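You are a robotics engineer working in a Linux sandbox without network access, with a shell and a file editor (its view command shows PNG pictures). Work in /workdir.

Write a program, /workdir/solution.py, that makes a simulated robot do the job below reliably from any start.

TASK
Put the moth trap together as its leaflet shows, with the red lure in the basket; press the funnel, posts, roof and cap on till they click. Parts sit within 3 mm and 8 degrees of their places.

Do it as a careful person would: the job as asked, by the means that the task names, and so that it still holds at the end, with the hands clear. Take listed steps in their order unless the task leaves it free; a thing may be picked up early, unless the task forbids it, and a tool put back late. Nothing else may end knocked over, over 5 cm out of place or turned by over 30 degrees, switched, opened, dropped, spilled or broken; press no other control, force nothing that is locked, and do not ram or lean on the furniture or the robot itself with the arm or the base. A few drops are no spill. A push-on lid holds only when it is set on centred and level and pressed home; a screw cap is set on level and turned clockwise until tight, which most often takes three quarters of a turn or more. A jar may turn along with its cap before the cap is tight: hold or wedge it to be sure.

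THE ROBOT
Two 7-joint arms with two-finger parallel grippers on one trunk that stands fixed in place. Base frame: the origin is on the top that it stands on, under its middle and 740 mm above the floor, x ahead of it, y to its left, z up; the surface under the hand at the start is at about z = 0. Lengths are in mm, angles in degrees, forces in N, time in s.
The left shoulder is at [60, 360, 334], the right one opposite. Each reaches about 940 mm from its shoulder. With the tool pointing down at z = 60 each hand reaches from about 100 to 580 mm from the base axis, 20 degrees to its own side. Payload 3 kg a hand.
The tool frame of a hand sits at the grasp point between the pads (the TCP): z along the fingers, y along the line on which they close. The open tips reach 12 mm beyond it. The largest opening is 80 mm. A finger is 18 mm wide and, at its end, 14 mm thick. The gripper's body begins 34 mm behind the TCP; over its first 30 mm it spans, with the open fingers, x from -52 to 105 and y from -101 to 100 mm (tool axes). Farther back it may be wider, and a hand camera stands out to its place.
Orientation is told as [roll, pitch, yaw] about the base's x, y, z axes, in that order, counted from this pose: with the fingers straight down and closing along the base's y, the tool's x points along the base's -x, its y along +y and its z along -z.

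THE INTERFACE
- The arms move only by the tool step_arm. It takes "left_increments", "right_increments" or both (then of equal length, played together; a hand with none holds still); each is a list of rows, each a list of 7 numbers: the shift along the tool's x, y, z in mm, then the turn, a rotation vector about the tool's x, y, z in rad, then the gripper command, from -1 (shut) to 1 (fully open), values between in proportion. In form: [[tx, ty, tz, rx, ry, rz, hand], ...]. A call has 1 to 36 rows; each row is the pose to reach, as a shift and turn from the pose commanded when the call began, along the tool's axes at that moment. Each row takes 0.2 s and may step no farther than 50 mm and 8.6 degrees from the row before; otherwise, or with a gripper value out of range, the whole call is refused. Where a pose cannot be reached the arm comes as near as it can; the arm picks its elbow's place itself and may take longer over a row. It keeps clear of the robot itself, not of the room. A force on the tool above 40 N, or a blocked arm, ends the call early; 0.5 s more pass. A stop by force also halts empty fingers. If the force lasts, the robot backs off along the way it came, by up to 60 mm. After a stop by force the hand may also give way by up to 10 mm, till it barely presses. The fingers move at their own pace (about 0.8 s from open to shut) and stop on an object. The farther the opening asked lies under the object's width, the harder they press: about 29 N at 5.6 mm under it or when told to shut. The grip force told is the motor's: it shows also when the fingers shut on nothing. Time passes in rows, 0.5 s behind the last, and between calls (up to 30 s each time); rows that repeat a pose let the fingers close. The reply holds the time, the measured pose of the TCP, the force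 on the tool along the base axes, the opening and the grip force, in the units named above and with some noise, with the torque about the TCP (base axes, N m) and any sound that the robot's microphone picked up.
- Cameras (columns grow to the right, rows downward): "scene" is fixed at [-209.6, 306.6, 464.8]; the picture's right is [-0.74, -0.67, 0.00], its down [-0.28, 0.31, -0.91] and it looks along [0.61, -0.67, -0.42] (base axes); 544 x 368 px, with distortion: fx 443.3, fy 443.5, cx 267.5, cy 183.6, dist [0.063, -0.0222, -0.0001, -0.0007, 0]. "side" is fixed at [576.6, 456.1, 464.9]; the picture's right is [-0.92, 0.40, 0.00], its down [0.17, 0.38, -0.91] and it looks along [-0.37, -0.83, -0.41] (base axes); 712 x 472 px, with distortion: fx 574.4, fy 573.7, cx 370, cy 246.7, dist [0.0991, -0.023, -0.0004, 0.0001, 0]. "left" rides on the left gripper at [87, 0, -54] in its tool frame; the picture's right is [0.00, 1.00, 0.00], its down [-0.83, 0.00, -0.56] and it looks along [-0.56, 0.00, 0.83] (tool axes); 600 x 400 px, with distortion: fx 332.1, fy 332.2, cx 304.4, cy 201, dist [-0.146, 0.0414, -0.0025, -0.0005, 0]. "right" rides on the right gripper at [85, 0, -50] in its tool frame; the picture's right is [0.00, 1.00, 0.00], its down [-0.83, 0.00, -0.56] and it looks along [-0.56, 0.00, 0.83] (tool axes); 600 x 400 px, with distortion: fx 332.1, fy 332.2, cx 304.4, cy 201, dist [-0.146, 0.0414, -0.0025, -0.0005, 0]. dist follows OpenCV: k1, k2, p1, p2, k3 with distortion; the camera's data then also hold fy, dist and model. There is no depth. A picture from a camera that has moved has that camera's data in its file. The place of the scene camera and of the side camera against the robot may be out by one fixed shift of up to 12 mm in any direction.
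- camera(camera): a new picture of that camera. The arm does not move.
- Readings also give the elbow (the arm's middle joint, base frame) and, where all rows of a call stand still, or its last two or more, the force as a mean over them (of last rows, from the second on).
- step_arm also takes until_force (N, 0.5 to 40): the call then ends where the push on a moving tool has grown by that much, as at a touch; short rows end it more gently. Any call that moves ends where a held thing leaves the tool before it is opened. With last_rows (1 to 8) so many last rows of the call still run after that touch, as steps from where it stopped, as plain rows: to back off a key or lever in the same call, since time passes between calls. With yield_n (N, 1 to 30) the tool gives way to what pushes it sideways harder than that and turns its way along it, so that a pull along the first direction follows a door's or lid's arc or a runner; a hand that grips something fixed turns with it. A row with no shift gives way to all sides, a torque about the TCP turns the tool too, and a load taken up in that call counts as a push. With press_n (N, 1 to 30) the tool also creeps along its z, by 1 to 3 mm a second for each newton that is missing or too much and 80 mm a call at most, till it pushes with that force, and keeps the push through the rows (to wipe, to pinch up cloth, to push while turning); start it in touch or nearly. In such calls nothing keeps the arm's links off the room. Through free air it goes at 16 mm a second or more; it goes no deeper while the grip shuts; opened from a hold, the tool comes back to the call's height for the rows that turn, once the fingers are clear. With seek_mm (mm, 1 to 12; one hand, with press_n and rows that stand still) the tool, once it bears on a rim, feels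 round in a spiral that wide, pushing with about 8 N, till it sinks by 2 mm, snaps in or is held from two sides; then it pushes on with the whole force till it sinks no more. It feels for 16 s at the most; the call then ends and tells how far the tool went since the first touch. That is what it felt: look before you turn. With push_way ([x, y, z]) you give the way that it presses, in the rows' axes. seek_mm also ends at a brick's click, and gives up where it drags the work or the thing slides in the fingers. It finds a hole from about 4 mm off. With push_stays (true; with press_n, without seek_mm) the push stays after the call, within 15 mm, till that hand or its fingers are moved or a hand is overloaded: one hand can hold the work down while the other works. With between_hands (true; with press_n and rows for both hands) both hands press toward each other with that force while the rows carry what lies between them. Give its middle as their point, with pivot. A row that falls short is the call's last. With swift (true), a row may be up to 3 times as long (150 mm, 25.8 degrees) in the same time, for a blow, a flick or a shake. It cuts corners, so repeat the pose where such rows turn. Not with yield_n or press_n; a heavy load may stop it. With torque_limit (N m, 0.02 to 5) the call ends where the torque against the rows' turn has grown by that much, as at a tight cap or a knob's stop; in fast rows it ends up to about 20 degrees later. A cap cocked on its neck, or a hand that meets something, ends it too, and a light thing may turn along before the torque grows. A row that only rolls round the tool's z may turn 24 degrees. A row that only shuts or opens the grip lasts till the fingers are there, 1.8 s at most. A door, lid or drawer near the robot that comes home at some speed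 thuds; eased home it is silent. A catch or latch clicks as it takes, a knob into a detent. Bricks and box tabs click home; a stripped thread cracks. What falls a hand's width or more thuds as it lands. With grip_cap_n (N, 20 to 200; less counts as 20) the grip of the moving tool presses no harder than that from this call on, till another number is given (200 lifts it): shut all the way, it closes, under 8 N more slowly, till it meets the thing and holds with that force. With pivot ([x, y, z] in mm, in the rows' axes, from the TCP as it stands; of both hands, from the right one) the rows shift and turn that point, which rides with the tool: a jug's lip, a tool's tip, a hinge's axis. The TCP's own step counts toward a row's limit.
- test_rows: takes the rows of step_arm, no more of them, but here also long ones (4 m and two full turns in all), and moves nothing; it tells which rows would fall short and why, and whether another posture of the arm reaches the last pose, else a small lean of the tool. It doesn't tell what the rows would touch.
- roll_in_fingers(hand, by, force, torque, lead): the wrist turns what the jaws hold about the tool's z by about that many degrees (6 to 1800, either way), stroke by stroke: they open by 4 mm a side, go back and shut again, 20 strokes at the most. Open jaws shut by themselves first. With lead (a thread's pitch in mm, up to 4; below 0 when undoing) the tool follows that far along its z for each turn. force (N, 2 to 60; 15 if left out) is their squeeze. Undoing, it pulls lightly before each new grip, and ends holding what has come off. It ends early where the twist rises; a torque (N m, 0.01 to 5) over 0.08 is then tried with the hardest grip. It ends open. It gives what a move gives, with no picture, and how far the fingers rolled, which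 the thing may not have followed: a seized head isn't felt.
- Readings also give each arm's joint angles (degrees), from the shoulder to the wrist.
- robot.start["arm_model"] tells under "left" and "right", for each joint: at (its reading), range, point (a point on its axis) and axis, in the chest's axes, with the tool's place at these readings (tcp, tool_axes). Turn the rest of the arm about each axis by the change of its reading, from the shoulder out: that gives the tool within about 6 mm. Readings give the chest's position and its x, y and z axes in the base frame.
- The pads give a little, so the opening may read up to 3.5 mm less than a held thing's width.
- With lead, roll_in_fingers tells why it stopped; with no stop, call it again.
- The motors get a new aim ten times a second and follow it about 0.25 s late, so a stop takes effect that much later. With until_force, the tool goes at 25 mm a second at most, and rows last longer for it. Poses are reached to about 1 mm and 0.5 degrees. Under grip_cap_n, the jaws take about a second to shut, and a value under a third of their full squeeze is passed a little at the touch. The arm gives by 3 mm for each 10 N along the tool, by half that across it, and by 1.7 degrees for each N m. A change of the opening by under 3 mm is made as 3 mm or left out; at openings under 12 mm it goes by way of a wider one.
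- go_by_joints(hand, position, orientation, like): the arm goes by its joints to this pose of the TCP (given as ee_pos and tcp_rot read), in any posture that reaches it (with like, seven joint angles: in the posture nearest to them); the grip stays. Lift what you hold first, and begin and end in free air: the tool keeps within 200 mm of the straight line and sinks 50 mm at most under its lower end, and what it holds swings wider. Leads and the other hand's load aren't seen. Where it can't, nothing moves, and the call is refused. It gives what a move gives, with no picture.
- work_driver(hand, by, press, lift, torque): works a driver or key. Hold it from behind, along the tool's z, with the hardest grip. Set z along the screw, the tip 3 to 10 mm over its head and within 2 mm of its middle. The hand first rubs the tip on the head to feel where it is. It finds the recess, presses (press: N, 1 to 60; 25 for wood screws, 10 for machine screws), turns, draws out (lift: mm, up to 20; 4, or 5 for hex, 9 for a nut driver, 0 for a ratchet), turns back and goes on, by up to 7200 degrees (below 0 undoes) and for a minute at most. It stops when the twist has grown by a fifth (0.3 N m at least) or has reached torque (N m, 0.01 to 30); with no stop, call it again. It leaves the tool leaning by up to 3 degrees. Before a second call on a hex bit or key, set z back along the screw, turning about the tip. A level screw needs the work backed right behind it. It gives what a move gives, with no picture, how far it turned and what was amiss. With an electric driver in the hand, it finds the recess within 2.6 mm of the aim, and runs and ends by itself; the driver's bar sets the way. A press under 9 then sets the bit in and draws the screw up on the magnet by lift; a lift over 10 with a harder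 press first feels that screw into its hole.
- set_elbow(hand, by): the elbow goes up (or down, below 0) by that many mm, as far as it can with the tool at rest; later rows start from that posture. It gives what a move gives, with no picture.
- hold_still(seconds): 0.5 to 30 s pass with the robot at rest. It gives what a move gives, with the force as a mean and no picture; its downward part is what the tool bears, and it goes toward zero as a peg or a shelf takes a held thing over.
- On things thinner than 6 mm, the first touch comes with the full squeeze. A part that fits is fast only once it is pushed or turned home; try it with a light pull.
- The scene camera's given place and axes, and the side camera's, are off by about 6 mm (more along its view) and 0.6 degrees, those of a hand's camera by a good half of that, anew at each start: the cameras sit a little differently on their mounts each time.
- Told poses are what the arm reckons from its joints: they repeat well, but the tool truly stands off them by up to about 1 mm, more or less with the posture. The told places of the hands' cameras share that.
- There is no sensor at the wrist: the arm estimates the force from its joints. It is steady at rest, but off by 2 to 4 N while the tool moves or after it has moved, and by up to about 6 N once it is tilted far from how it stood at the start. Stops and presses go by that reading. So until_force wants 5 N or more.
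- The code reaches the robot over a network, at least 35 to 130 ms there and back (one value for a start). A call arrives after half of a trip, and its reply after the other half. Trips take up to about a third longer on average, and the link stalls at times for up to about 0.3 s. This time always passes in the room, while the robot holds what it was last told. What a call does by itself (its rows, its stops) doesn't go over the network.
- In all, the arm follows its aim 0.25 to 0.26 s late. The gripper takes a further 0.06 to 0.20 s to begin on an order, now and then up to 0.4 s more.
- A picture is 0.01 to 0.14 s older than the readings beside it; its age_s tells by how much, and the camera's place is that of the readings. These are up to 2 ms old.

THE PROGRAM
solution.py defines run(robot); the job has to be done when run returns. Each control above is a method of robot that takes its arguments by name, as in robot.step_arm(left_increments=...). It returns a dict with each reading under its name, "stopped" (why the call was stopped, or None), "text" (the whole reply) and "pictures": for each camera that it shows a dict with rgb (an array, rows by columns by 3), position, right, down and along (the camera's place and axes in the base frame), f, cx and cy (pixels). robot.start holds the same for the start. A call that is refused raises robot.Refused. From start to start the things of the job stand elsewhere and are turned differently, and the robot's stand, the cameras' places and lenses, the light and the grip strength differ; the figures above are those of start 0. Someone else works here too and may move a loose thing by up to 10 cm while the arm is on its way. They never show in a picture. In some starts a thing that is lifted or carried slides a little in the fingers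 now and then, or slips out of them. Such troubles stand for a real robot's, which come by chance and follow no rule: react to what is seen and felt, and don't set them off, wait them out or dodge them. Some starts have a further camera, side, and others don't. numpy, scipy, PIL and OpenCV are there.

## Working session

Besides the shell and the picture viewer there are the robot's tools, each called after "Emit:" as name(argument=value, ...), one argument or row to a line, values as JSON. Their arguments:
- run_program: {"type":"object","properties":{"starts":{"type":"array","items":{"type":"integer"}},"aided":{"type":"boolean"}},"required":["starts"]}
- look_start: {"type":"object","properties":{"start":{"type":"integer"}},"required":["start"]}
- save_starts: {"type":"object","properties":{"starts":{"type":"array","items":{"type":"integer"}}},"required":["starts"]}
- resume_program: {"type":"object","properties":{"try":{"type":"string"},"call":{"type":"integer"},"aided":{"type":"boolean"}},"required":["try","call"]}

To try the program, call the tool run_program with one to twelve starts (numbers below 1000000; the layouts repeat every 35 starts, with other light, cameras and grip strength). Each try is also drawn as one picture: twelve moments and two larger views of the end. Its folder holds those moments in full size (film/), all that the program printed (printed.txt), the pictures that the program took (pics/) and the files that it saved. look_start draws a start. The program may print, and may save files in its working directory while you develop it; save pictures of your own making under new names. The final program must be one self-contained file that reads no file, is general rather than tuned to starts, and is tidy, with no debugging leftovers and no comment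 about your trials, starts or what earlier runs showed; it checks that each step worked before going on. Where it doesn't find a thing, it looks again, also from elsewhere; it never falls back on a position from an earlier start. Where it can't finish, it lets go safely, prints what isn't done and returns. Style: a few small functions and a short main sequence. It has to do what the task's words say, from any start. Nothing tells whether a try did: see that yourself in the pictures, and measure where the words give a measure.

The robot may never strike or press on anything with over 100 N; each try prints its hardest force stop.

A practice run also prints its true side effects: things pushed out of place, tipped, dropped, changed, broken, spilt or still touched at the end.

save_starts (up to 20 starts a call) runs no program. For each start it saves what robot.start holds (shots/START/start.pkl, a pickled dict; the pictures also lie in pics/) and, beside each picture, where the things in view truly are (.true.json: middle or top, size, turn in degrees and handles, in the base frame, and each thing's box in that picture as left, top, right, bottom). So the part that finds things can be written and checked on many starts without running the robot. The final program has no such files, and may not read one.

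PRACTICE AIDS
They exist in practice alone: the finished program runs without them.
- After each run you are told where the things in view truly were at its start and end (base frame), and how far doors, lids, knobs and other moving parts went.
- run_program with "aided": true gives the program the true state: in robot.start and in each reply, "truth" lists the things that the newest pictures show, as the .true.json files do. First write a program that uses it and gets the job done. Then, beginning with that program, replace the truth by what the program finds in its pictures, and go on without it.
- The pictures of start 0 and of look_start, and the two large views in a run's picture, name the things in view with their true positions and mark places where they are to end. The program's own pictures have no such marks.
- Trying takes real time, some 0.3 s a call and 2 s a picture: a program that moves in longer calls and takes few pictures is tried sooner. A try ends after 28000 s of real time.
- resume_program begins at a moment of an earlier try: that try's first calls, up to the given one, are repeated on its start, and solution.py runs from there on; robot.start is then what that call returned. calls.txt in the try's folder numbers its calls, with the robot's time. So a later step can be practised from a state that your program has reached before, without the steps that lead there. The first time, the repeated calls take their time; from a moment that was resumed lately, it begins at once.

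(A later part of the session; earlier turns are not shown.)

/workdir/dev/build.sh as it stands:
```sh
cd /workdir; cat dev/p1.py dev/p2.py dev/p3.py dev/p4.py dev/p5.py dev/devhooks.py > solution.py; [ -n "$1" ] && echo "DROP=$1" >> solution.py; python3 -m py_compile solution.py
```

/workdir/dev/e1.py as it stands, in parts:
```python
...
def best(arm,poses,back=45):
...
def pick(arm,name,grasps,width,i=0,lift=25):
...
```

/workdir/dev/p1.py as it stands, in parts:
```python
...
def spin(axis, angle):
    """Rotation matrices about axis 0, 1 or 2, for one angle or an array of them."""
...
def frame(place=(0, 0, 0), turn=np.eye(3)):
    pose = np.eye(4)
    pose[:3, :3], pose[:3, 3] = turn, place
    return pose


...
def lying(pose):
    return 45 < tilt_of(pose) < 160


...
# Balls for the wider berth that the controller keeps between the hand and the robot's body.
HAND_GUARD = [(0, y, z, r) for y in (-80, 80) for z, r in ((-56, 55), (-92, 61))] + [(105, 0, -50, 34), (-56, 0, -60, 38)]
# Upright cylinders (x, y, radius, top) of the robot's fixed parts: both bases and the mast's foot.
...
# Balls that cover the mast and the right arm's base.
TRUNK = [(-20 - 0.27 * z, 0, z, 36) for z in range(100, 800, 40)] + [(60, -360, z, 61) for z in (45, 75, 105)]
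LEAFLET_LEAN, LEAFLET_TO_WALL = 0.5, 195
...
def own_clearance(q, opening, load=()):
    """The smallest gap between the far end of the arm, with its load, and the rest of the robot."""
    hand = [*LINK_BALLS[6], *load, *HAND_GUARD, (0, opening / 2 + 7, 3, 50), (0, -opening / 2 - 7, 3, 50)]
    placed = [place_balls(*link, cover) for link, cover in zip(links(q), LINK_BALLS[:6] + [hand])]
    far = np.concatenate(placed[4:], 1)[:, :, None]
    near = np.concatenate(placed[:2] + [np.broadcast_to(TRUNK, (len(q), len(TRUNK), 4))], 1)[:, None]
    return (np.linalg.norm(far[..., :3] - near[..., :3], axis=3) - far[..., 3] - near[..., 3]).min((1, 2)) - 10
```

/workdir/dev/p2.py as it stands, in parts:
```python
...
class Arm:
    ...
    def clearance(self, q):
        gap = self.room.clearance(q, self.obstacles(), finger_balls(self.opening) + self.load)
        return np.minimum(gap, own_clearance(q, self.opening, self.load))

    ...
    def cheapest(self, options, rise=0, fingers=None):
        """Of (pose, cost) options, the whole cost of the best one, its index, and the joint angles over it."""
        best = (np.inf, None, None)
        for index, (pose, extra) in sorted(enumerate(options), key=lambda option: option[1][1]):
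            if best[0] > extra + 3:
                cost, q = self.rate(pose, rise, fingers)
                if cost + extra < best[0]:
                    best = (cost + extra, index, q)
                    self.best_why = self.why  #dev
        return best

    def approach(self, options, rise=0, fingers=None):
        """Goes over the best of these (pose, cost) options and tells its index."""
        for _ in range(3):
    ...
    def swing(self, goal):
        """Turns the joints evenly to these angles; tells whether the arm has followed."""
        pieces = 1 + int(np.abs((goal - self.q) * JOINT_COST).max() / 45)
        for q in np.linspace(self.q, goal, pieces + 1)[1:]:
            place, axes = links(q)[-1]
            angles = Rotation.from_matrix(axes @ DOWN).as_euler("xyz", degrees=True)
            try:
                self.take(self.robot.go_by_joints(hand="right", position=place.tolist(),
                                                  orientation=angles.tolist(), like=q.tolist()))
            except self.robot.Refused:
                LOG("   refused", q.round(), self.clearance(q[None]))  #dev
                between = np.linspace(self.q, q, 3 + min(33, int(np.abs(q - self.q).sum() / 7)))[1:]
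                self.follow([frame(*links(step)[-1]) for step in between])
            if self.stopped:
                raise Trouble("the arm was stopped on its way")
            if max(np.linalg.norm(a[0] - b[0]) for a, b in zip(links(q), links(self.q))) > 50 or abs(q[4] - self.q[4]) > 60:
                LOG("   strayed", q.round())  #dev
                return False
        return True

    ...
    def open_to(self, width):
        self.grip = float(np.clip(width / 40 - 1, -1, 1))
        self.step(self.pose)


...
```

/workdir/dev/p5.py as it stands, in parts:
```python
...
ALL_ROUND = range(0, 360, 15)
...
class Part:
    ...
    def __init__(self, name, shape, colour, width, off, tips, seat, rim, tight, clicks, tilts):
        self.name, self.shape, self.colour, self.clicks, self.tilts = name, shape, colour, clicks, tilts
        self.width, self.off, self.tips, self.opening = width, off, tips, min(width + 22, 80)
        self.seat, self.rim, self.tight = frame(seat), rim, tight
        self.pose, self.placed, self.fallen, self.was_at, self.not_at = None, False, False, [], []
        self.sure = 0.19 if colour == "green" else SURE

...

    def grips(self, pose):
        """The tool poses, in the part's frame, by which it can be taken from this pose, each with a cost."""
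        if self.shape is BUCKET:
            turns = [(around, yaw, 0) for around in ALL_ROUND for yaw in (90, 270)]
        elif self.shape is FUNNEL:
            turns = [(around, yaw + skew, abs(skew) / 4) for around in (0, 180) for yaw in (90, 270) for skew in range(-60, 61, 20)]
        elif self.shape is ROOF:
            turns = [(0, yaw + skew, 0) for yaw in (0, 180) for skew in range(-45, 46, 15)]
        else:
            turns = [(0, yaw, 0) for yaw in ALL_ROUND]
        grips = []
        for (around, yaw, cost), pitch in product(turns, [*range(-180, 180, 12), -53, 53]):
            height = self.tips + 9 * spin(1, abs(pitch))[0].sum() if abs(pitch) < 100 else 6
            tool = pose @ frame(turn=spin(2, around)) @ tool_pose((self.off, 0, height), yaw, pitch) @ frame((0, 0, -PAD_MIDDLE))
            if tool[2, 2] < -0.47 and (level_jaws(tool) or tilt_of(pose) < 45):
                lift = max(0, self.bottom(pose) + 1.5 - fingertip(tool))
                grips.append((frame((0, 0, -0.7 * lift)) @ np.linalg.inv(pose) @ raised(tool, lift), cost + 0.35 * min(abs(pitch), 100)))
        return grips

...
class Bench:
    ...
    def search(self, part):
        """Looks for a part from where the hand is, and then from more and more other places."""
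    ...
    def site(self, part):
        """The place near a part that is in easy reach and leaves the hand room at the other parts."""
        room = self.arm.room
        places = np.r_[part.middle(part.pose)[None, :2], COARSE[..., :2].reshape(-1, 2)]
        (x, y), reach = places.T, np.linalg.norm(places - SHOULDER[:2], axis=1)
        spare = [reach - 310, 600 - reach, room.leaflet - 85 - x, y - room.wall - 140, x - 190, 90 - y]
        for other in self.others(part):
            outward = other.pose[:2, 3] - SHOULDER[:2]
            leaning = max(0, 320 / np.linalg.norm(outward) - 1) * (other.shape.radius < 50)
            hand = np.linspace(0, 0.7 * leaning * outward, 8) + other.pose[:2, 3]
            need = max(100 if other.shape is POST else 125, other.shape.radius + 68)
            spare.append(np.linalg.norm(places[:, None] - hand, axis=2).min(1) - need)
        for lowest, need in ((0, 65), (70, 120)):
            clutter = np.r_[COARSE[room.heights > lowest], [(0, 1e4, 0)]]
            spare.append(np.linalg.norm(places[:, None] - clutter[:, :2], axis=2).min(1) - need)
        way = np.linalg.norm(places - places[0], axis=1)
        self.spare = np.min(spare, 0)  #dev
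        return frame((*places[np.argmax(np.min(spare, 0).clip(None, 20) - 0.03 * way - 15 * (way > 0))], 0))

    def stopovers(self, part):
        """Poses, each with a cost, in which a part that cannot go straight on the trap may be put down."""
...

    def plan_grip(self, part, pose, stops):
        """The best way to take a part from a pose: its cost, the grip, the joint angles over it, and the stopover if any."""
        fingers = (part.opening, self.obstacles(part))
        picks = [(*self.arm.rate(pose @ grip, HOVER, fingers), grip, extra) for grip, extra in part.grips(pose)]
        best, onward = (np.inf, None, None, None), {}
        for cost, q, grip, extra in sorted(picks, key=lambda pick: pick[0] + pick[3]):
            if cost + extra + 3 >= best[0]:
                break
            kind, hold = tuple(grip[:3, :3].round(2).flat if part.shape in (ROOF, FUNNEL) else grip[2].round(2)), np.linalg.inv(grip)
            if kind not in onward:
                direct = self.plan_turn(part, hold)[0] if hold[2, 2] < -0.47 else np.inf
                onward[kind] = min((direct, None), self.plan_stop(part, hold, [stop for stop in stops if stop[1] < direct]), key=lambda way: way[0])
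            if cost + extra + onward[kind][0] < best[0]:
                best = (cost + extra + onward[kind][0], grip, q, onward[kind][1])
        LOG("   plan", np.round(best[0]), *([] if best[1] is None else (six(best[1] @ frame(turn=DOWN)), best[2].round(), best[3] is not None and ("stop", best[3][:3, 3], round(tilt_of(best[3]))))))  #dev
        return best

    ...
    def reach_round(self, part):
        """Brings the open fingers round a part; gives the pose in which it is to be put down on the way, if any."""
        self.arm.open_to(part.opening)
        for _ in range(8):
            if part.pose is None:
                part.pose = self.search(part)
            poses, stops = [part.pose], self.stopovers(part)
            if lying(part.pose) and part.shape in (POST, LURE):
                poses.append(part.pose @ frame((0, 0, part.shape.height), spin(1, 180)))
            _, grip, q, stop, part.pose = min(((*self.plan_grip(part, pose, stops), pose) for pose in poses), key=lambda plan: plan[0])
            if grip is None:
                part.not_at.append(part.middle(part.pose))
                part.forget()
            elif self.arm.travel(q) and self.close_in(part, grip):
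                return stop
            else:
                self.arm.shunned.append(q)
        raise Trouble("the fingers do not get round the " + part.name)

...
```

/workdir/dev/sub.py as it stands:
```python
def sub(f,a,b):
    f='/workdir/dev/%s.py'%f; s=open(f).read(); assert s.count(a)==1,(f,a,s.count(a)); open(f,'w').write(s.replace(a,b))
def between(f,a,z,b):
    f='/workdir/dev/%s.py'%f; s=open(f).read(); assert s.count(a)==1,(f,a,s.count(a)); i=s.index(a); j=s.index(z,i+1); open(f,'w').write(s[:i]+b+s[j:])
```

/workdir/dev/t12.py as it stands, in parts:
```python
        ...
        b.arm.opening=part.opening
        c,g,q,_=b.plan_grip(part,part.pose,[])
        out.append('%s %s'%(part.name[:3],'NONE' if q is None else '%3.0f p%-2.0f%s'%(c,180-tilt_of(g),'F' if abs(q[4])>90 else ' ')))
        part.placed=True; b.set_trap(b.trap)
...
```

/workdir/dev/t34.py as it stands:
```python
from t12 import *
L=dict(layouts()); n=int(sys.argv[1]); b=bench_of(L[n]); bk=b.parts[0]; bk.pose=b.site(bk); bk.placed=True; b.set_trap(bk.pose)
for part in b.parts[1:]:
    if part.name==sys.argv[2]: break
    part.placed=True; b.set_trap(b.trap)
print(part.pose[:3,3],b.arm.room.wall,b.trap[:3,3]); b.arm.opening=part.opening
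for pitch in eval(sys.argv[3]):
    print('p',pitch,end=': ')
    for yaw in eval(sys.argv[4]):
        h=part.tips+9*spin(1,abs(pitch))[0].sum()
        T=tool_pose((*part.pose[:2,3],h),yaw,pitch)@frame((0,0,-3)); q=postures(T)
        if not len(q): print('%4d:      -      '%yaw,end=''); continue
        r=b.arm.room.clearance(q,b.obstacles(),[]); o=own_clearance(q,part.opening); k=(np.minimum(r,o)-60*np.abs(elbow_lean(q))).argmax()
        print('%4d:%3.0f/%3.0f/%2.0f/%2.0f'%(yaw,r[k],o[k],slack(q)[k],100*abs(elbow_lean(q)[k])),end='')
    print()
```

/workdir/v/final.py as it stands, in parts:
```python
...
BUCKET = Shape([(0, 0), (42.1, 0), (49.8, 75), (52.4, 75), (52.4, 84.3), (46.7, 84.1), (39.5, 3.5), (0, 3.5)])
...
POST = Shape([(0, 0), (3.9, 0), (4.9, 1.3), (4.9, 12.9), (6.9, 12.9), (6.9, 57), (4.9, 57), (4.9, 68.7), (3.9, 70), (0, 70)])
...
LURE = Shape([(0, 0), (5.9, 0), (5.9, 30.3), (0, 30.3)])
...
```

```bash
cd /workdir/dev && python3 - <<'EOF'
from sub import *
sub('p1','''[(60, -360, z, 61) for z in (45, 75, 105)]''','''[(65, -353, z, 55) for z in (45, 65, 85, 105)]''')
sub('p1','''(0, opening / 2 + 7, 3, 50), (0, -opening / 2 - 7, 3, 50)]''','''(9, opening / 2 + 14, 12, 36), (9, -opening / 2 - 14, 12, 36)]''')
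sub('p1','''(-56, 0, -60, 38)]''','''(-56, 0, -60, 40)]''')
sub('p5','''    def grips(self, pose):
        """The tool poses, in the part's frame, by which it can be taken from this pose, each with a cost."""
        if self.shape is BUCKET:''','''    def grips(self, pose, fineness=1):
        """The tool poses, in the part's frame, by which it can be taken from this pose, each with a cost."""
        if self.shape is BUCKET:''')
sub('p5','''            turns = [(0, yaw, 0) for yaw in ALL_ROUND]
''','''            turns = [(0, yaw, 0) for yaw in range(0, 360, 15 // fineness)]
''')
sub('p5','''product(turns, [*range(-180, 180, 12), -53, 53]):''','''product(turns, range(-180, 180, 12 // fineness)):''')
sub('p5','''    def plan_grip(self, part, pose, stops):''','''    def plan_grip(self, part, pose, stops, fineness=1):''')
sub('p5','''for grip, extra in part.grips(pose)]
        best, onward''','''for grip, extra in part.grips(pose, fineness)]
        best, onward''')
sub('p5','''  #dev
        return best

    # ------------------------------------------------------------ handling''','''  #dev
        cramped = min((pick[0] for pick in picks), default=np.inf) > 20 or best[1] is None
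        return self.plan_grip(part, pose, stops, 3) if cramped and fineness == 1 else best

    # ------------------------------------------------------------ handling''')
sub('p2','''                between = np.linspace(self.q, q, 3 + min(33, int(np.abs(q - self.q).sum() / 7)))[1:]
''','''                between = np.linspace(self.q, q, 3 + min(33, int(np.abs(q - self.q).sum() / 7)))[1:]
                if own_clearance(between, self.opening).min() < 12:
                    return False
''')
EOF
python3 t33.py; cd ..; python3 dev/t34.py 2 basket "[48,52,56,60]" "range(-25,6,5)"; python3 dev/t34.py 25 cap "[44,48,52,56]" "[-15,-10,-5,0,35,40,45,50,55]"; python3 dev/t12.py x "[2,9,19,22,25,27,29,32]"
```

```text
probe [-40.06 -24.62  -7.72  -3.61  -3.07  -1.3    0.76   2.67   3.18]
boundary [-22.19 -17.22  -4.51  -4.07  -3.17   0.63   4.16  10.63  11.48]
reached [-22.04  -3.19  14.29  36.05  66.13  76.4   81.73  89.01 127.97]
[('013_start114/', -1), ('013_start114/', 0), ('020_start165/', -22), ('020_start165/', -21), ('020_start165/', -4), ('020_start165/', -3), ('020_start169/', -6), ('020_start169/', -5), ('020_start169/', -4), ('020_start169/', -3), ('020_start169/', -2), ('020_start169/', -1), ('020_start169/', 0), ('020_start173/', -4), ('020_start173/', -3), ('020_start173/', -1)]
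[(-31, '020_start173'), (-30, '020_start173'), (-28, '020_start173'), (-25, '020_start173'), (-24, '020_start165'), (-24, '020_start173'), (-23, '020_start173'), (-23, '020_start173'), (-23, '020_start173'), (-22, '020_start173'), (-18, '020_start173'), (-18, '020_start173'), (-17, '020_start169'), (-17, '020_start173'), (-17, '020_start173'), (-16, '020_start165'), (-16, '020_start173'), (-13, '020_start165'), (-13, '020_start165'), (-13, '020_start165'), (-13, '020_start173'), (-12, '020_start165'), (-12, '020_start169'), (-11, '020_start165'), (-11, '020_start165'), (-11, '020_start165'), (-11, '020_start173'), (-10, '020_start165'), (-10, '020_start169'), (-9, '020_start165'), (-9, '020_start169'), (-9, '020_start173'), (-9, '020_start173'), (-8, '020_start165'), (-8, '020_start165'), (-8, '020_start165'), (-8, '020_start173'), (-7, '020_start165'), (-7, '020_start165'), (-7, '020_start173'), (-7, '020_start173'), (-5, '020_start165'), (-5, '020_start165'), (-5, '020_start165'), (-5, '020_start165'), (-5, '020_start169'), (-5, '020_start173'), (-5, '020_start173'), (-4, '020_start165'), (-4, '020_start173'), (-3, '013_start123'), (-3, '020_start173'), (-1, '020_start165'), (0, '020_start165'), (0, '020_start173'), (2, '013_start123'), (7, '020_start171'), (97, '020_start166')]
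[ 144. -461.    0.] -585.0 [ 387. -197.    0.]
p 48:  -25: -7/  2/ 4/ 0 -20: -4/  4/ 4/ 0 -15: -1/  2/ 3/ 0 -10:  4/  0/ 3/ 0  -5:  9/ -2/ 2/ 0   0: 15/ -3/ 2/ 0   5: 21/ -4/ 1/ 2
p 52:  -25: -9/  8/ 7/ 0 -20: -6/  5/ 7/ 0 -15: -2/  2/ 6/ 0 -10:  3/  0/ 5/ 0  -5:  9/ -1/ 5/ 0   0: 15/ -3/ 4/ 0   5: 22/ -4/ 3/ 0
p 56:  -25:-11/  8/10/ 0 -20: -7/  5/ 9/ 0 -15: -3/  3/ 9/ 0 -10:  3/  1/ 8/ 0  -5:  8/ -1/ 7/ 0   0: 15/ -3/ 7/ 0   5: 22/ -4/ 6/ 0
p 60:  -25:-14/  8/12/ 0 -20: -8/  5/12/ 0 -15: -4/  3/11/ 0 -10:  2/  1/11/ 0  -5:  8/ -1/10/ 0   0: 15/ -3/ 9/ 0   5: 22/ -4/ 9/ 0
[ 187. -324.    0.] -635.0 [ 432. -233.    0.]
p 44:  -15: -1/ -3/ 4/ 0 -10: -1/ -5/ 4/ 0  -5:  0/ -7/ 4/ 0   0:  5/ -8/ 5/ 0  35:  6/ -6/ 4/ 0  40: 10/ -4/ 4/ 0  45: 10/ -2/ 4/ 0  50:  8/ -2/ 4/ 0  55: 10/ -4/ 3/ 0
p 48:  -15: -1/  3/ 6/ 0 -10: -1/  2/ 7/ 0  -5:  0/  0/ 7/ 0   0:  2/ -0/ 7/ 0  35: -9/  1/ 7/ 0  40:  0/  3/ 7/ 0  45:  8/  1/ 7/ 0  50:  8/ -2/ 6/ 0  55: 10/ -5/ 6/ 0
p 52:  -15: -6/  3/ 9/ 0 -10: -6/  6/ 9/ 0  -5: -4/  8/10/ 0   0: -9/  7/10/ 0  35:-23/  7/10/ 0  40:-11/  4/10/ 0  45:  3/  1/ 9/ 0  50:  7/ -2/ 9/ 0  55:  7/ -5/ 8/ 0
p 56:  -15: -6/  3/12/ 0 -10: -6/  6/12/ 0  -5: -4/  9/13/ 0   0:-16/ 12/13/ 0  35:-33/  7/13/ 0  40:-18/  4/12/ 0  45: -2/  1/12/ 0  50: -0/ -2/12/ 0  55:  1/ -5/11/ 0
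 2 [ 307 -203] -> [ 387 -197] buc 7|fun   7 p0  |fir  22 p24 |sec  25 p36 |roo   4 p0  |bas  85 p60 |red  17 p36 |cap  28 p48  21s
 9 [ 241 -343] -> [ 315 -170] buc 26|fun  19 p36 |fir  15 p12 |sec  19 p36 |roo  10 p12 |bas  34 p60 |red   9 p12 |cap  10 p12  13s
19 [ 412 -377] -> [216   1] buc 5|fun  23 p24 |fir  12 p12 |sec  16 p24 |roo   9 p12 |bas  31 p48 |red   4 p0  |cap   4 p0   14s
22 [ 426 -231] -> [ 414 -350] buc 4|fun   9 p12 |fir  16 p24 |sec  18 p24 |roo   5 p0  |bas  17 p36 |red  17 p36 |cap  31 p48  14s
25 [ 323 -263] -> [ 432 -233] buc 7|fun   9 p12 |fir  16 p24 |sec  19 p36 |roo   4 p0  |bas  12 p12 |red  22 p48 |cap  76 p48  23s
27 [ 339 -390] -> [ 396 -368] buc 10|fun   6 p0  |fir  16 p24 |sec  19 p36 |roo   8 p0  |bas  17 p36 |red  33 p48 |cap  23 p36  14s
29 [ 336 -383] -> [ 396 -377] buc 9|fun   6 p0  |fir  16 p12 |sec  19 p36 |roo   7 p0  |bas  16 p36 |red  38 p60 |cap   8 p0   14s
32 [ 396 -216] -> [198   1] buc 4|fun  39 p48 |fir  19 p36 |sec  22 p48 |roo   5 p0  |bas  32 p60 |red  31 p36 |cap  16 p24  13s
```

```bash
cd /workdir/dev && python3 - <<'EOF'
from sub import *
sub('p5','''        cramped = min((pick[0] for pick in picks), default=np.inf) > 20 or best[1] is None
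        return self.plan_grip(part, pose, stops, 3) if cramped and fineness == 1 else best
''','''        return best

    def choose_grip(self, part):
        """Opens the fingers for the best grip on a part: where room is short, less wide and at finer angles."""
        poses, stops = [part.pose], self.stopovers(part)
        if lying(part.pose) and part.shape in (POST, LURE):
            poses.append(part.pose @ frame((0, 0, part.shape.height), spin(1, 180)))
        for spare, fineness in ((22, 1), (12, 3)):
            part.opening = part.width + spare
            self.arm.open_to(part.opening)
            plans = [(*self.plan_grip(part, pose, stops, fineness), pose) for pose in poses]
            _, grip, q, stop, part.pose = min(plans, key=lambda plan: plan[0])
            if grip is not None and self.arm.clearance(q[None])[0] > 10:
                break
        return grip, q, stop
''')
sub('p5','''        self.arm.open_to(part.opening)
        for _ in range(8):
            if part.pose is None:
                part.pose = self.search(part)
            poses, stops = [part.pose], self.stopovers(part)
            if lying(part.pose) and part.shape in (POST, LURE):
                poses.append(part.pose @ frame((0, 0, part.shape.height), spin(1, 180)))
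            _, grip, q, stop, part.pose = min(((*self.plan_grip(part, pose, stops), pose) for pose in poses), key=lambda plan: plan[0])
''','''        for _ in range(8):
            if part.pose is None:
                part.pose = self.search(part)
            grip, q, stop = self.choose_grip(part)
''')
sub('p5','''min(width + 22, 80)''','''width + 22''')
sub('p5','''            leaning = max(0, 320 / np.linalg.norm(outward) - 1) * (other.shape.radius < 50)
            hand = np.linspace(0, 0.7 * leaning * outward, 8) + other.pose[:2, 3]
''','''            lean = np.interp(np.linalg.norm(outward), (130, 165, 320), (220, 110, 0)) * (other.shape.radius < 50)
            hand = np.linspace(0, lean * outward / np.linalg.norm(outward), 8) + other.pose[:2, 3]
''')
s=open('t12.py').read()
s=s.replace("        c,g,q,_=b.plan_grip(part,part.pose,[])\n","""        for sp,fi in ((22,1),(12,3)):
            b.arm.opening=part.opening=part.width+sp; c,g,q,_=b.plan_grip(part,part.pose,[],fi)
            if g is not None and b.arm.clearance(q[None])[0]>10: break
        if fi>1: out.append('FINE gap %s'%(q is not None and b.arm.clearance(q[None]).round()))
""")
open('t12.py','w').write(s)
EOF
cd ..; (python3 dev/t12.py x "range(0,35,2)" > v/l0.txt &  python3 dev/t12.py x "range(1,35,2)" > v/l1.txt; wait); sort -n v/l0.txt v/l1.txt
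```

```text
 0 [ 241 -199] -> [ 360 -440] buc 13|fun   6 p0  |fir  16 p24 |sec  20 p36 |roo   9 p12 |bas   9 p12 |red   9 p12 |cap  47 p24  14s
 1 [ 329 -187] -> [ 378 -170] buc 8|fun  22 p36 |fir  21 p24 |sec  24 p48 |roo   4 p0  |bas  18 p36 |red  14 p24 |cap  18 p36  13s
 2 [ 307 -203] -> [ 387 -377] buc 9|fun   8 p0  |fir  24 p48 |sec  26 p60 |roo   9 p12 |FINE gap [3.]|bas  75 p52 |red  57 p12F|cap  21 p36  22s
 3 [ 409 -207] -> [ 423 -179] buc 2|fun  13 p24 |fir  16 p24 |sec  18 p36 |roo   4 p0  |bas   8 p12 |red  24 p48 |cap  16 p24  14s
 4 [ 317 -159] -> [ 288 -116] buc 7|fun   5 p0  |fir  14 p12 |sec  20 p36 |roo   8 p0  |bas   9 p12 |red   8 p12 |cap  25 p36  16s
 5 [252 -55] -> [252 -55] fun  29 p48 |fir  16 p24 |sec  19 p36 |roo   5 p0  |bas   9 p12 |red  18 p36 |cap   5 p0   11s
 6 [ 374 -164] -> [ 414 -143] buc 4|fun   4 p0  |fir  15 p12 |sec  15 p24 |roo   4 p0  |bas  12 p12 |red   9 p12 |cap  18 p36  15s
 7 [ 182 -161] -> [ 243 -116] buc 15|fun  11 p12 |fir  18 p36 |sec  22 p48 |roo  16 p24 |bas   9 p12 |red  18 p36 |cap  12 p12  15s
 8 [ 341 -143] -> [ 306 -107] buc 4|fun   7 p0  |fir  14 p12 |sec  19 p36 |roo   5 p0  |bas   9 p12 |red   4 p0  |cap   9 p12  14s
 9 [ 241 -343] -> [ 315 -170] buc 26|fun  19 p36 |fir  15 p12 |sec  19 p36 |roo  10 p12 |bas  34 p60 |red   9 p12 |cap  10 p12  13s
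10 [ 388 -151] -> [ 405 -134] buc 3|fun   8 p12 |fir  11 p12 |sec  15 p24 |roo   4 p0  |bas  24 p48 |red   8 p12 |cap  11 p12  13s
11 [ 169 -180] -> [216  82] buc 21|fun  14 p24 |fir  12 p12 |sec  16 p24 |roo   4 p0  |bas   9 p12 |red  13 p24 |cap   5 p0   13s
12 [ 204 -224] -> [ 288 -125] buc 21|fun   9 p12 |fir  15 p12 |sec  20 p36 |roo   8 p12 |bas   8 p12 |red   9 p12 |cap   9 p12  13s
13 [ 337 -145] -> [ 306 -116] buc 5|fun   7 p0  |fir  15 p24 |sec  22 p36 |roo   5 p0  |bas   4 p0  |red  10 p12 |cap   6 p0   14s
14 [ 294 -440] -> [ 387 -422] buc 13|fun   6 p0  |fir  16 p24 |sec  20 p36 |roo   9 p0  |bas  21 p48 |red   9 p12 |cap   7 p0   14s
15 [ 309 -150] -> [ 378 -125] buc 8|fun   6 p0  |fir  15 p12 |sec  16 p24 |roo   5 p0  |bas  24 p48 |red   8 p12 |FINE gap [6.]|cap  41 p20  27s
16 [ 426 -153] -> [ 426 -153] fun   9 p12 |fir  14 p12 |sec  14 p24 |roo   3 p0  |bas  16 p24 |red  16 p36 |cap   8 p12  11s
17 [ 211 -136] -> [216 -80] buc 11|fun   8 p0  |fir  16 p24 |sec  21 p48 |roo   9 p12 |bas  17 p36 |red   8 p12 |cap   9 p12  14s
18 [ 318 -191] -> [288 -98] buc 8|fun  11 p0  |fir  16 p24 |sec  19 p36 |roo  10 p12 |bas  13 p24 |red  39 p36 |cap   6 p0   14s
19 [ 412 -377] -> [216   1] buc 5|fun  23 p24 |fir  12 p12 |sec  16 p24 |roo   9 p12 |bas  31 p48 |red   4 p0  |cap   4 p0   14s
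20 [ 339 -357] -> [ 396 -359] buc 10|fun   5 p0  |fir  16 p24 |sec  19 p36 |roo   8 p0  |bas  12 p24 |red  13 p24 |cap   9 p12  14s
21 [ 372 -400] -> [ 288 -116] buc 9|fun  11 p0  |fir  14 p12 |sec  20 p36 |roo   8 p0  |bas   8 p12 |red   9 p12 |cap  24 p36  14s
22 [ 426 -231] -> [ 414 -350] buc 4|fun   9 p12 |fir  16 p24 |sec  18 p24 |roo   5 p0  |bas  17 p36 |red  17 p36 |cap  31 p48  13s
23 [ 258 -380] -> [261  46] buc 22|fun  24 p0  |fir  12 p12 |sec  15 p24 |roo   4 p0  |bas   8 p12 |red   8 p12 |cap  13 p24  13s
24 [ 214 -136] -> [ 270 -107] buc 11|fun   6 p0  |fir  13 p12 |sec  19 p36 |roo   9 p12 |bas   8 p12 |red   9 p12 |cap  14 p24  14s
25 [ 323 -263] -> [189  46] buc 8|fun  12 p12 |fir  16 p24 |sec  20 p36 |roo   4 p0  |bas  11 p12 |red  19 p36 |FINE gap [9.]|cap  46 p52  22s
26 [ 266 -340] -> [ 369 -395] buc 20|fun   7 p0  |fir  14 p12 |sec  18 p24 |roo   9 p12 |bas  13 p24 |red  12 p24 |cap  18 p12  14s
27 [ 339 -390] -> [ 396 -368] buc 10|fun   6 p0  |fir  16 p24 |sec  19 p36 |roo   8 p0  |bas  17 p36 |red  33 p48 |cap  23 p36  13s
28 [ 430 -243] -> [ 414 -143] buc 4|fun   8 p12 |fir  14 p24 |sec  18 p36 |roo   4 p0  |bas   8 p12 |red  22 p48 |cap   9 p12  13s
29 [ 336 -383] -> [ 396 -377] buc 9|fun   6 p0  |fir  16 p12 |sec  19 p36 |roo   7 p0  |bas  16 p36 |FINE gap [7.]|red  43 p56 |cap   8 p0   22s
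30 [ 329 -145] -> [198 -71] buc 8|fun   6 p0  |fir  13 p12 |sec  16 p24 |roo  10 p12 |bas  22 p48 |red   8 p12 |cap  11 p12  14s
31 [ 231 -206] -> [ 342 -494] buc 17|fun  10 p12 |fir  19 p36 |sec  30 p48 |roo   9 p12 |bas  22 p48 |red  20 p36 |cap  10 p12  14s
32 [ 396 -216] -> [198   1] buc 4|fun  39 p48 |fir  19 p36 |sec  22 p48 |roo   5 p0  |bas  32 p60 |red  31 p36 |cap  16 p24  13s
33 [ 351 -148] -> [ 396 -107] buc 3|fun  13 p12 |fir  11 p12 |sec  15 p24 |roo   4 p0  |bas  20 p48 |red   8 p12 |cap   8 p12  14s
34 [ 342 -211] -> [ 387 -188] buc 6|fun  10 p12 |fir  20 p24 |sec  25 p36 |roo   4 p0  |bas  14 p24 |red  34 p48 |cap  10 p0   14s
```

```bash
cd /workdir && sh dev/build.sh
cat dev/slips.py; python3 dev/slips.py "0[12]*" | tail -50
```

```text
import sys,glob,re,os
sys.path.insert(0,'/workdir/dev'); from sheet import load
TN={'bucket':'trap bucket','funnel':'trap funnel','roof':'trap roof','basket':'lure basket','red lure':'red lure','first post':'roof post','second post':'roof post','cap':'basket cap'}
for r in sorted(glob.glob('/workdir/runs/'+sys.argv[1])):
    if not os.path.exists(r+'/log.txt'): continue
    L=open(r+'/log.txt').read().split('\n'); part=None; pic=-1; P=None; prev=''
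    for l in L:
        if l.startswith('====='): part=l[6:]
        m=re.match(r'\s+pic (\d+)',l)
        if m: pic=int(m.group(1))
        o=re.search(r' o ([\d.]+) g ([\d.]+)',l)
        if 'left the tool' in l or (o and float(o.group(1))<1 and 'swing' in l and ' o 0.' not in prev):
            P=P or load(r); ts=[]
            for p in P[pic+1:pic+9]:
                ts=[t for t in p.get('truth') or [] if t['name']==TN.get(part)]
                if ts and (len(ts)>1 or 'post' not in part): break
            print(r[-12:],part,l.split()[1][-22:],re.search(r'\[.*?\]',l).group(0),[(t['centre'],t['tilt']) for t in ts])
        if o: prev=l
/011_start16 basket swing<travel<bring [360.9 -79.8 246.9] [([495.0, -90.0, 14.0], 84)]
012_start106 funnel step<take<mount_part [ 113.5 -133.6   76.4] [([75.0, -163.0, 22.0], 0)]
012_start108 funnel swing<travel<bring [172.4 -31.3 110.6] [([166.0, -86.0, 22.0], 0)]
013_start112 first post follow<step<take [ 290.1 -250.1  106.9] [([238.0, -250.0, 39.0], 0), ([290.0, -250.0, 39.0], 0)]
013_start118 cap swing<travel<approach [ 462.4 -254.9  154.3] [([457.0, -270.0, 13.0], 122)]
016_start134 cap follow<step<take [ 407.9 -227.7   66. ] [([406.0, -228.0, 13.0], 0)]
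016_start136 first post follow<step<take [ 238.8 -347.7  105.3] [([238.0, -350.0, 39.0], 1), ([290.0, -350.0, 39.0], 0)]
017_start145 basket follow<step<take [ 458.5 -361.9   54.2] [([446.0, -387.0, 14.0], 84)]
018_start148 second post swing<travel<approach [ 328.1 -221.6  160.4] [([382.0, -196.0, 7.0], 90), ([355.0, -117.0, 124.0], 0)]
018_start150 funnel follow<step<take [179.3 -66.1  94.3] [([148.0, -68.0, 22.0], 0)]
018_start151 bucket follow<step<take [ 133.9 -145.3  128.7] [([146.0, -155.0, 43.0], 0)]
018_start156 roof follow<step<take [419.2   2.8  67.4] [([418.0, 3.0, 9.0], 0)]
018_start156 roof follow<step<take [417.5   4.   50.9] [([418.0, 4.0, 9.0], 0)]
018_start158 second post follow<step<take [ 289.  -299.8  101.3] [([288.0, -300.0, 39.0], 0), ([330.0, -74.0, 124.0], 0)]
019_start165 roof follow<step<take [432.9 -48.8  65.5] [([434.0, -49.0, 9.0], 0)]
019_start166 funnel swing<travel<approach [317.3  -5.2 118.7] [([301.0, -23.0, 22.0], 0)]
020_start168 bucket swing<travel<approach [417.  -93.9 126.7] [([480.0, -82.0, 47.0], 82)]
020_start173 second post swing<travel<approach [ 311.4 -222.1  125.9] [([252.0, -185.0, 7.0], 90), ([439.0, -83.0, 124.0], 0)]
```

Emit:
run_program(
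  starts=[177,200,204,184,190,210,207,193],
  aided=true,
)

```text
start 177: the program ran to its end; ended at 330 s after 211 calls; force stops 0; side effects: none; picture: runs/022_start177/film.png
truly, at the start (base frame, mm): trap bucket middle [307.0, -203.0, 43.0], turned 13.0 degrees; lure basket middle [144.0, -461.0, 22.0], turned -30.0 degrees; red lure middle [280.0, -467.0, 16.0], turned -21.0 degrees; trap funnel middle [140.0, 16.0, 22.0], turned -64.0 degrees; roof post middle [238.0, -300.0, 39.0], turned -90.0 degrees; roof post middle [290.0, -300.0, 39.0], turned -90.0 degrees; trap roof middle [379.0, -26.0, 9.0], turned -89.0 degrees; basket cap middle [201.0, -233.0, 13.0], turned -15.0 degrees; leaflet middle [565.0, -200.0, 133.0], turned -90.0 degrees; leaflet middle [563.0, 320.0, 133.0], turned -90.0 degrees
truly, at the end (base frame, mm): trap bucket middle [391.0, -376.0, 43.0], turned -26.0 degrees; lure basket middle [392.0, -377.0, 155.0], turned -62.0 degrees; red lure middle [391.0, -375.0, 154.0], turned 82.0 degrees; trap funnel middle [391.0, -376.0, 81.0], turned 153.0 degrees; roof post middle [350.0, -356.0, 124.0], turned -88.0 degrees; roof post middle [432.0, -397.0, 124.0], turned -76.0 degrees; trap roof middle [391.0, -376.0, 155.0], turned 153.0 degrees; basket cap middle [392.0, -377.0, 180.0], turned 18.0 degrees; dosing cup middle [304.0, 320.0, 185.0], turned -90.0 degrees; lock ring middle [304.0, 320.0, 159.0], turned -90.0 degrees; leaflet middle [565.0, -200.0, 133.0], turned -90.0 degrees; hand sprayer middle [304.0, 319.0, 79.0], turned -90.0 degrees; leaflet middle [563.0, 320.0, 133.0], turned -90.0 degrees
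The trap is together.

start 200: the program ran to its end; ended at 325 s after 209 calls; force stops 0; side effects: none; picture: runs/022_start200/film.png
truly, at the start (base frame, mm): trap bucket middle [323.0, -263.0, 43.0], turned -80.0 degrees; lure basket middle [350.0, -410.0, 22.0], turned -132.0 degrees; red lure middle [227.0, -256.0, 16.0], turned -108.0 degrees; trap funnel middle [235.0, -71.0, 22.0], turned 125.0 degrees; roof post middle [288.0, -350.0, 39.0], turned -90.0 degrees; roof post middle [340.0, -350.0, 39.0], turned -90.0 degrees; trap roof middle [434.0, -49.0, 9.0], turned -89.0 degrees; basket cap middle [187.0, -324.0, 13.0], turned 41.0 degrees; leaflet middle [615.0, -250.0, 133.0], turned -90.0 degrees; leaflet middle [613.0, 270.0, 133.0], turned -90.0 degrees; cracked barrel middle [329.0, 85.0, 58.0], turned -90.0 degrees; dosing cup middle [354.0, 270.0, 185.0], turned -90.0 degrees; lock ring middle [354.0, 270.0, 159.0], turned -90.0 degrees; hand sprayer middle [354.0, 269.0, 79.0], turned -90.0 degrees
truly, at the end (base frame, mm): trap bucket middle [196.0, 52.0, 43.0], turned 89.0 degrees; lure basket middle [196.0, 53.0, 155.0], turned -50.0 degrees; red lure middle [196.0, 53.0, 154.0], turned -144.0 degrees; trap funnel middle [196.0, 52.0, 81.0], turned -144.0 degrees; roof post middle [159.0, 25.0, 124.0], turned -119.0 degrees; roof post middle [233.0, 80.0, 124.0], turned -73.0 degrees; trap roof middle [196.0, 52.0, 155.0], turned 36.0 degrees; basket cap middle [196.0, 53.0, 180.0], turned -4.0 degrees; dosing cup middle [354.0, 270.0, 185.0], turned -90.0 degrees; lock ring middle [354.0, 270.0, 159.0], turned -90.0 degrees; cracked barrel middle [329.0, 85.0, 58.0], turned -90.0 degrees; hand sprayer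 middle [354.0, 269.0, 79.0], turned -90.0 degrees; leaflet middle [615.0, -250.0, 133.0], turned -90.0 degrees
The trap is together.

start 204: the program ran to its end; ended at 305 s after 204 calls; force stops 0; side effects: none; picture: runs/022_start204/film.png
truly, at the start (base frame, mm): trap bucket middle [336.0, -383.0, 43.0], turned -16.0 degrees; lure basket middle [226.0, -195.0, 22.0], turned 150.0 degrees; red lure middle [115.0, -246.0, 16.0], turned -39.0 degrees; trap funnel middle [181.0, 49.0, 22.0], turned -91.0 degrees; roof post middle [288.0, -250.0, 39.0], turned -90.0 degrees; roof post middle [340.0, -250.0, 39.0], turned -90.0 degrees; trap roof middle [403.0, -48.0, 9.0], turned -74.0 degrees; basket cap middle [407.0, -228.0, 13.0], turned 72.0 degrees; leaflet middle [615.0, -150.0, 133.0], turned -90.0 degrees; cracked barrel middle [329.0, 185.0, 58.0], turned -90.0 degrees
truly, at the end (base frame, mm): trap bucket middle [392.0, -366.0, 43.0], turned 28.0 degrees; lure basket middle [392.0, -367.0, 155.0], turned 173.0 degrees; red lure middle [391.0, -367.0, 154.0], turned -16.0 degrees; trap funnel middle [392.0, -366.0, 81.0], turned -160.0 degrees; roof post middle [348.0, -382.0, 124.0], turned -124.0 degrees; roof post middle [435.0, -351.0, 124.0], turned -64.0 degrees; trap roof middle [392.0, -366.0, 155.0], turned -161.0 degrees; basket cap middle [392.0, -367.0, 180.0], turned 6.0 degrees; leaflet middle [615.0, -150.0, 133.0], turned -90.0 degrees; leaflet middle [613.0, 370.0, 133.0], turned -90.0 degrees
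The trap is together.

start 184: the program ran to its end; ended at 385 s after 264 calls; force stops 0; side effects: none; picture: runs/022_start184/film.png
truly, at the start (base frame, mm): trap bucket middle [241.0, -343.0, 43.0], turned -169.0 degrees; lure basket middle [107.0, -486.0, 22.0], turned -100.0 degrees; red lure middle [394.0, -440.0, 16.0], turned 103.0 degrees; trap funnel middle [175.0, -179.0, 22.0], turned -145.0 degrees; roof post middle [288.0, -450.0, 39.0], turned -90.0 degrees; roof post middle [340.0, -450.0, 39.0], turned -90.0 degrees; trap roof middle [405.0, -280.0, 9.0], turned -90.0 degrees; basket cap middle [386.0, -548.0, 13.0], turned -117.0 degrees; dosing cup middle [354.0, 170.0, 185.0], turned -90.0 degrees; cracked barrel middle [329.0, -15.0, 58.0], turned -90.0 degrees; hand sprayer middle [354.0, 169.0, 79.0], turned -90.0 degrees; leaflet middle [613.0, 170.0, 133.0], turned -90.0 degrees; leaflet middle [620.0, -348.0, 133.0], turned -91.0 degrees
truly, at the end (base frame, mm): trap bucket middle [435.0, -130.0, 43.0], turned 177.0 degrees; lure basket middle [435.0, -130.0, 155.0], turned -107.0 degrees; red lure middle [435.0, -129.0, 154.0], turned 88.0 degrees; trap funnel middle [435.0, -130.0, 81.0], turned -152.0 degrees; roof post middle [475.0, -108.0, 124.0], turned -139.0 degrees; roof post middle [394.0, -151.0, 124.0], turned -20.0 degrees; trap roof middle [435.0, -130.0, 155.0], turned -152.0 degrees; basket cap middle [435.0, -130.0, 180.0], turned -61.0 degrees; dosing cup middle [354.0, 170.0, 185.0], turned -90.0 degrees; leaflet middle [620.0, -348.0, 133.0], turned -91.0 degrees; cracked barrel middle [329.0, -15.0, 58.0], turned -90.0 degrees
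Again, as the part slipped out of the fingers
Again, as the part slipped out of the fingers
The trap is together.

start 190: the program ran to its end; ended at 321 s after 211 calls; force stops 0; side effects: none; picture: runs/022_start190/film.png
truly, at the start (base frame, mm): trap bucket middle [309.0, -150.0, 43.0], turned 175.0 degrees; lure basket middle [210.0, -174.0, 22.0], turned -115.0 degrees; red lure middle [417.0, -292.0, 16.0], turned 118.0 degrees; trap funnel middle [228.0, 68.0, 22.0], turned 91.0 degrees; roof post middle [288.0, -250.0, 39.0], turned -90.0 degrees; roof post middle [340.0, -250.0, 39.0], turned -90.0 degrees; trap roof middle [414.0, 8.0, 9.0], turned -85.0 degrees; basket cap middle [467.0, -212.0, 13.0], turned -106.0 degrees; leaflet middle [615.0, -150.0, 133.0], turned -90.0 degrees; cracked barrel middle [329.0, 185.0, 58.0], turned -90.0 degrees
truly, at the end (base frame, mm): trap bucket middle [372.0, -132.0, 43.0], turned 172.0 degrees; lure basket middle [373.0, -131.0, 155.0], turned -161.0 degrees; red lure middle [373.0, -132.0, 154.0], turned -164.0 degrees; trap funnel middle [372.0, -132.0, 81.0], turned 75.0 degrees; roof post middle [360.0, -176.0, 124.0], turned -4.0 degrees; roof post middle [384.0, -87.0, 124.0], turned -120.0 degrees; trap roof middle [372.0, -132.0, 155.0], turned -105.0 degrees; basket cap middle [373.0, -131.0, 180.0], turned -161.0 degrees; dosing cup middle [354.0, 370.0, 185.0], turned -90.0 degrees; lock ring middle [354.0, 370.0, 159.0], turned -90.0 degrees; hand sprayer middle [354.0, 369.0, 79.0], turned -90.0 degrees; leaflet middle [615.0, -150.0, 133.0], turned -90.0 degrees; leaflet middle [613.0, 370.0, 133.0], turned -90.0 degrees
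The trap is together.

start 210: the program ran to its end; ended at 340 s after 217 calls; force stops 0; side effects: none; picture: runs/022_start210/film.png
truly, at the start (base frame, mm): trap bucket middle [241.0, -199.0, 43.0], turned 17.0 degrees; lure basket middle [350.0, -177.0, 22.0], turned 113.0 degrees; red lure middle [376.0, -252.0, 16.0], turned -115.0 degrees; trap funnel middle [265.0, -11.0, 22.0], turned 19.0 degrees; roof post middle [288.0, -300.0, 39.0], turned -90.0 degrees; roof post middle [340.0, -300.0, 39.0], turned -90.0 degrees; trap roof middle [427.0, -47.0, 9.0], turned -94.0 degrees; basket cap middle [464.0, -365.0, 13.0], turned 59.0 degrees; leaflet middle [615.0, -200.0, 133.0], turned -90.0 degrees; cracked barrel middle [329.0, 135.0, 58.0], turned -90.0 degrees; leaflet middle [613.0, 320.0, 133.0], turned -90.0 degrees; dosing cup middle [354.0, 320.0, 185.0], turned -90.0 degrees
truly, at the end (base frame, mm): trap bucket middle [192.0, 99.0, 43.0], turned -70.0 degrees; lure basket middle [192.0, 99.0, 155.0], turned 36.0 degrees; red lure middle [192.0, 99.0, 154.0], turned -117.0 degrees; trap funnel middle [192.0, 99.0, 81.0], turned 105.0 degrees; roof post middle [180.0, 143.0, 124.0], turned -61.0 degrees; roof post middle [204.0, 54.0, 124.0], turned -117.0 degrees; trap roof middle [192.0, 99.0, 155.0], turned -75.0 degrees; basket cap middle [192.0, 99.0, 180.0], turned 132.0 degrees; dosing cup middle [354.0, 320.0, 185.0], turned -90.0 degrees; lock ring middle [354.0, 320.0, 159.0], turned -90.0 degrees; cracked barrel middle [329.0, 135.0, 58.0], turned -90.0 degrees; hand sprayer middle [354.0, 319.0, 79.0], turned -90.0 degrees; leaflet middle [615.0, -200.0, 133.0], turned -90.0 degrees
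The trap is together.

start 207: the program ran to its end; ended at 375 s after 243 calls; force stops 0; side effects: none; picture: runs/022_start207/film.png
truly, at the start (base frame, mm): trap bucket middle [396.0, -216.0, 43.0], turned 179.0 degrees; lure basket middle [193.0, -407.0, 22.0], turned 150.0 degrees; red lure middle [233.0, -269.0, 16.0], turned 47.0 degrees; trap funnel middle [23.0, -148.0, 22.0], turned -99.0 degrees; roof post middle [238.0, -300.0, 39.0], turned -90.0 degrees; roof post middle [290.0, -300.0, 39.0], turned -90.0 degrees; trap roof middle [333.0, -43.0, 9.0], turned -64.0 degrees; basket cap middle [250.0, -214.0, 13.0], turned -123.0 degrees; leaflet middle [565.0, -200.0, 133.0], turned -90.0 degrees; cracked barrel middle [279.0, 135.0, 58.0], turned -90.0 degrees; leaflet middle [563.0, 320.0, 133.0], turned -90.0 degrees
truly, at the end (base frame, mm): trap bucket middle [202.0, 6.0, 43.0], turned -150.0 degrees; lure basket middle [203.0, 7.0, 155.0], turned 80.0 degrees; red lure middle [202.0, 7.0, 154.0], turned -4.0 degrees; trap funnel middle [202.0, 6.0, 81.0], turned 59.0 degrees; roof post middle [178.0, -33.0, 124.0], turned 149.0 degrees; roof post middle [226.0, 46.0, 124.0], turned -109.0 degrees; trap roof middle [202.0, 6.0, 155.0], turned -121.0 degrees; basket cap middle [203.0, 7.0, 180.0], turned 179.0 degrees; leaflet middle [565.0, -200.0, 133.0], turned -90.0 degrees; leaflet middle [563.0, 320.0, 133.0], turned -90.0 degrees
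Again, as the part slipped out of the fingers
The trap is together.

start 193: the program ran to its end; ended at 288 s after 201 calls; force stops 0; side effects: none; picture: runs/022_start193/film.png
truly, at the start (base frame, mm): trap bucket middle [318.0, -191.0, 43.0], turned -93.0 degrees; lure basket middle [344.0, -397.0, 22.0], turned 165.0 degrees; red lure middle [226.0, -259.0, 16.0], turned 156.0 degrees; trap funnel middle [204.0, -11.0, 22.0], turned -44.0 degrees; roof post middle [288.0, -300.0, 39.0], turned -90.0 degrees; roof post middle [340.0, -300.0, 39.0], turned -90.0 degrees; trap roof middle [402.0, -46.0, 9.0], turned -95.0 degrees; basket cap middle [441.0, -198.0, 13.0], turned -36.0 degrees; leaflet middle [615.0, -200.0, 133.0], turned -90.0 degrees; leaflet middle [613.0, 320.0, 133.0], turned -90.0 degrees; cracked barrel middle [329.0, 135.0, 58.0], turned -90.0 degrees
truly, at the end (base frame, mm): trap bucket middle [279.0, -96.0, 43.0], turned -62.0 degrees; lure basket middle [278.0, -96.0, 155.0], turned -149.0 degrees; red lure middle [279.0, -97.0, 154.0], turned 142.0 degrees; trap funnel middle [279.0, -96.0, 81.0], turned -149.0 degrees; roof post middle [239.0, -120.0, 124.0], turned -42.0 degrees; roof post middle [318.0, -73.0, 124.0], turned -57.0 degrees; trap roof middle [279.0, -96.0, 155.0], turned -149.0 degrees; basket cap middle [278.0, -96.0, 180.0], turned -7.0 degrees; dosing cup middle [354.0, 320.0, 185.0], turned -90.0 degrees; lock ring middle [354.0, 320.0, 159.0], turned -90.0 degrees; leaflet middle [615.0, -200.0, 133.0], turned -90.0 degrees; hand sprayer middle [354.0, 319.0, 79.0], turned -90.0 degrees
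The trap is together.
```

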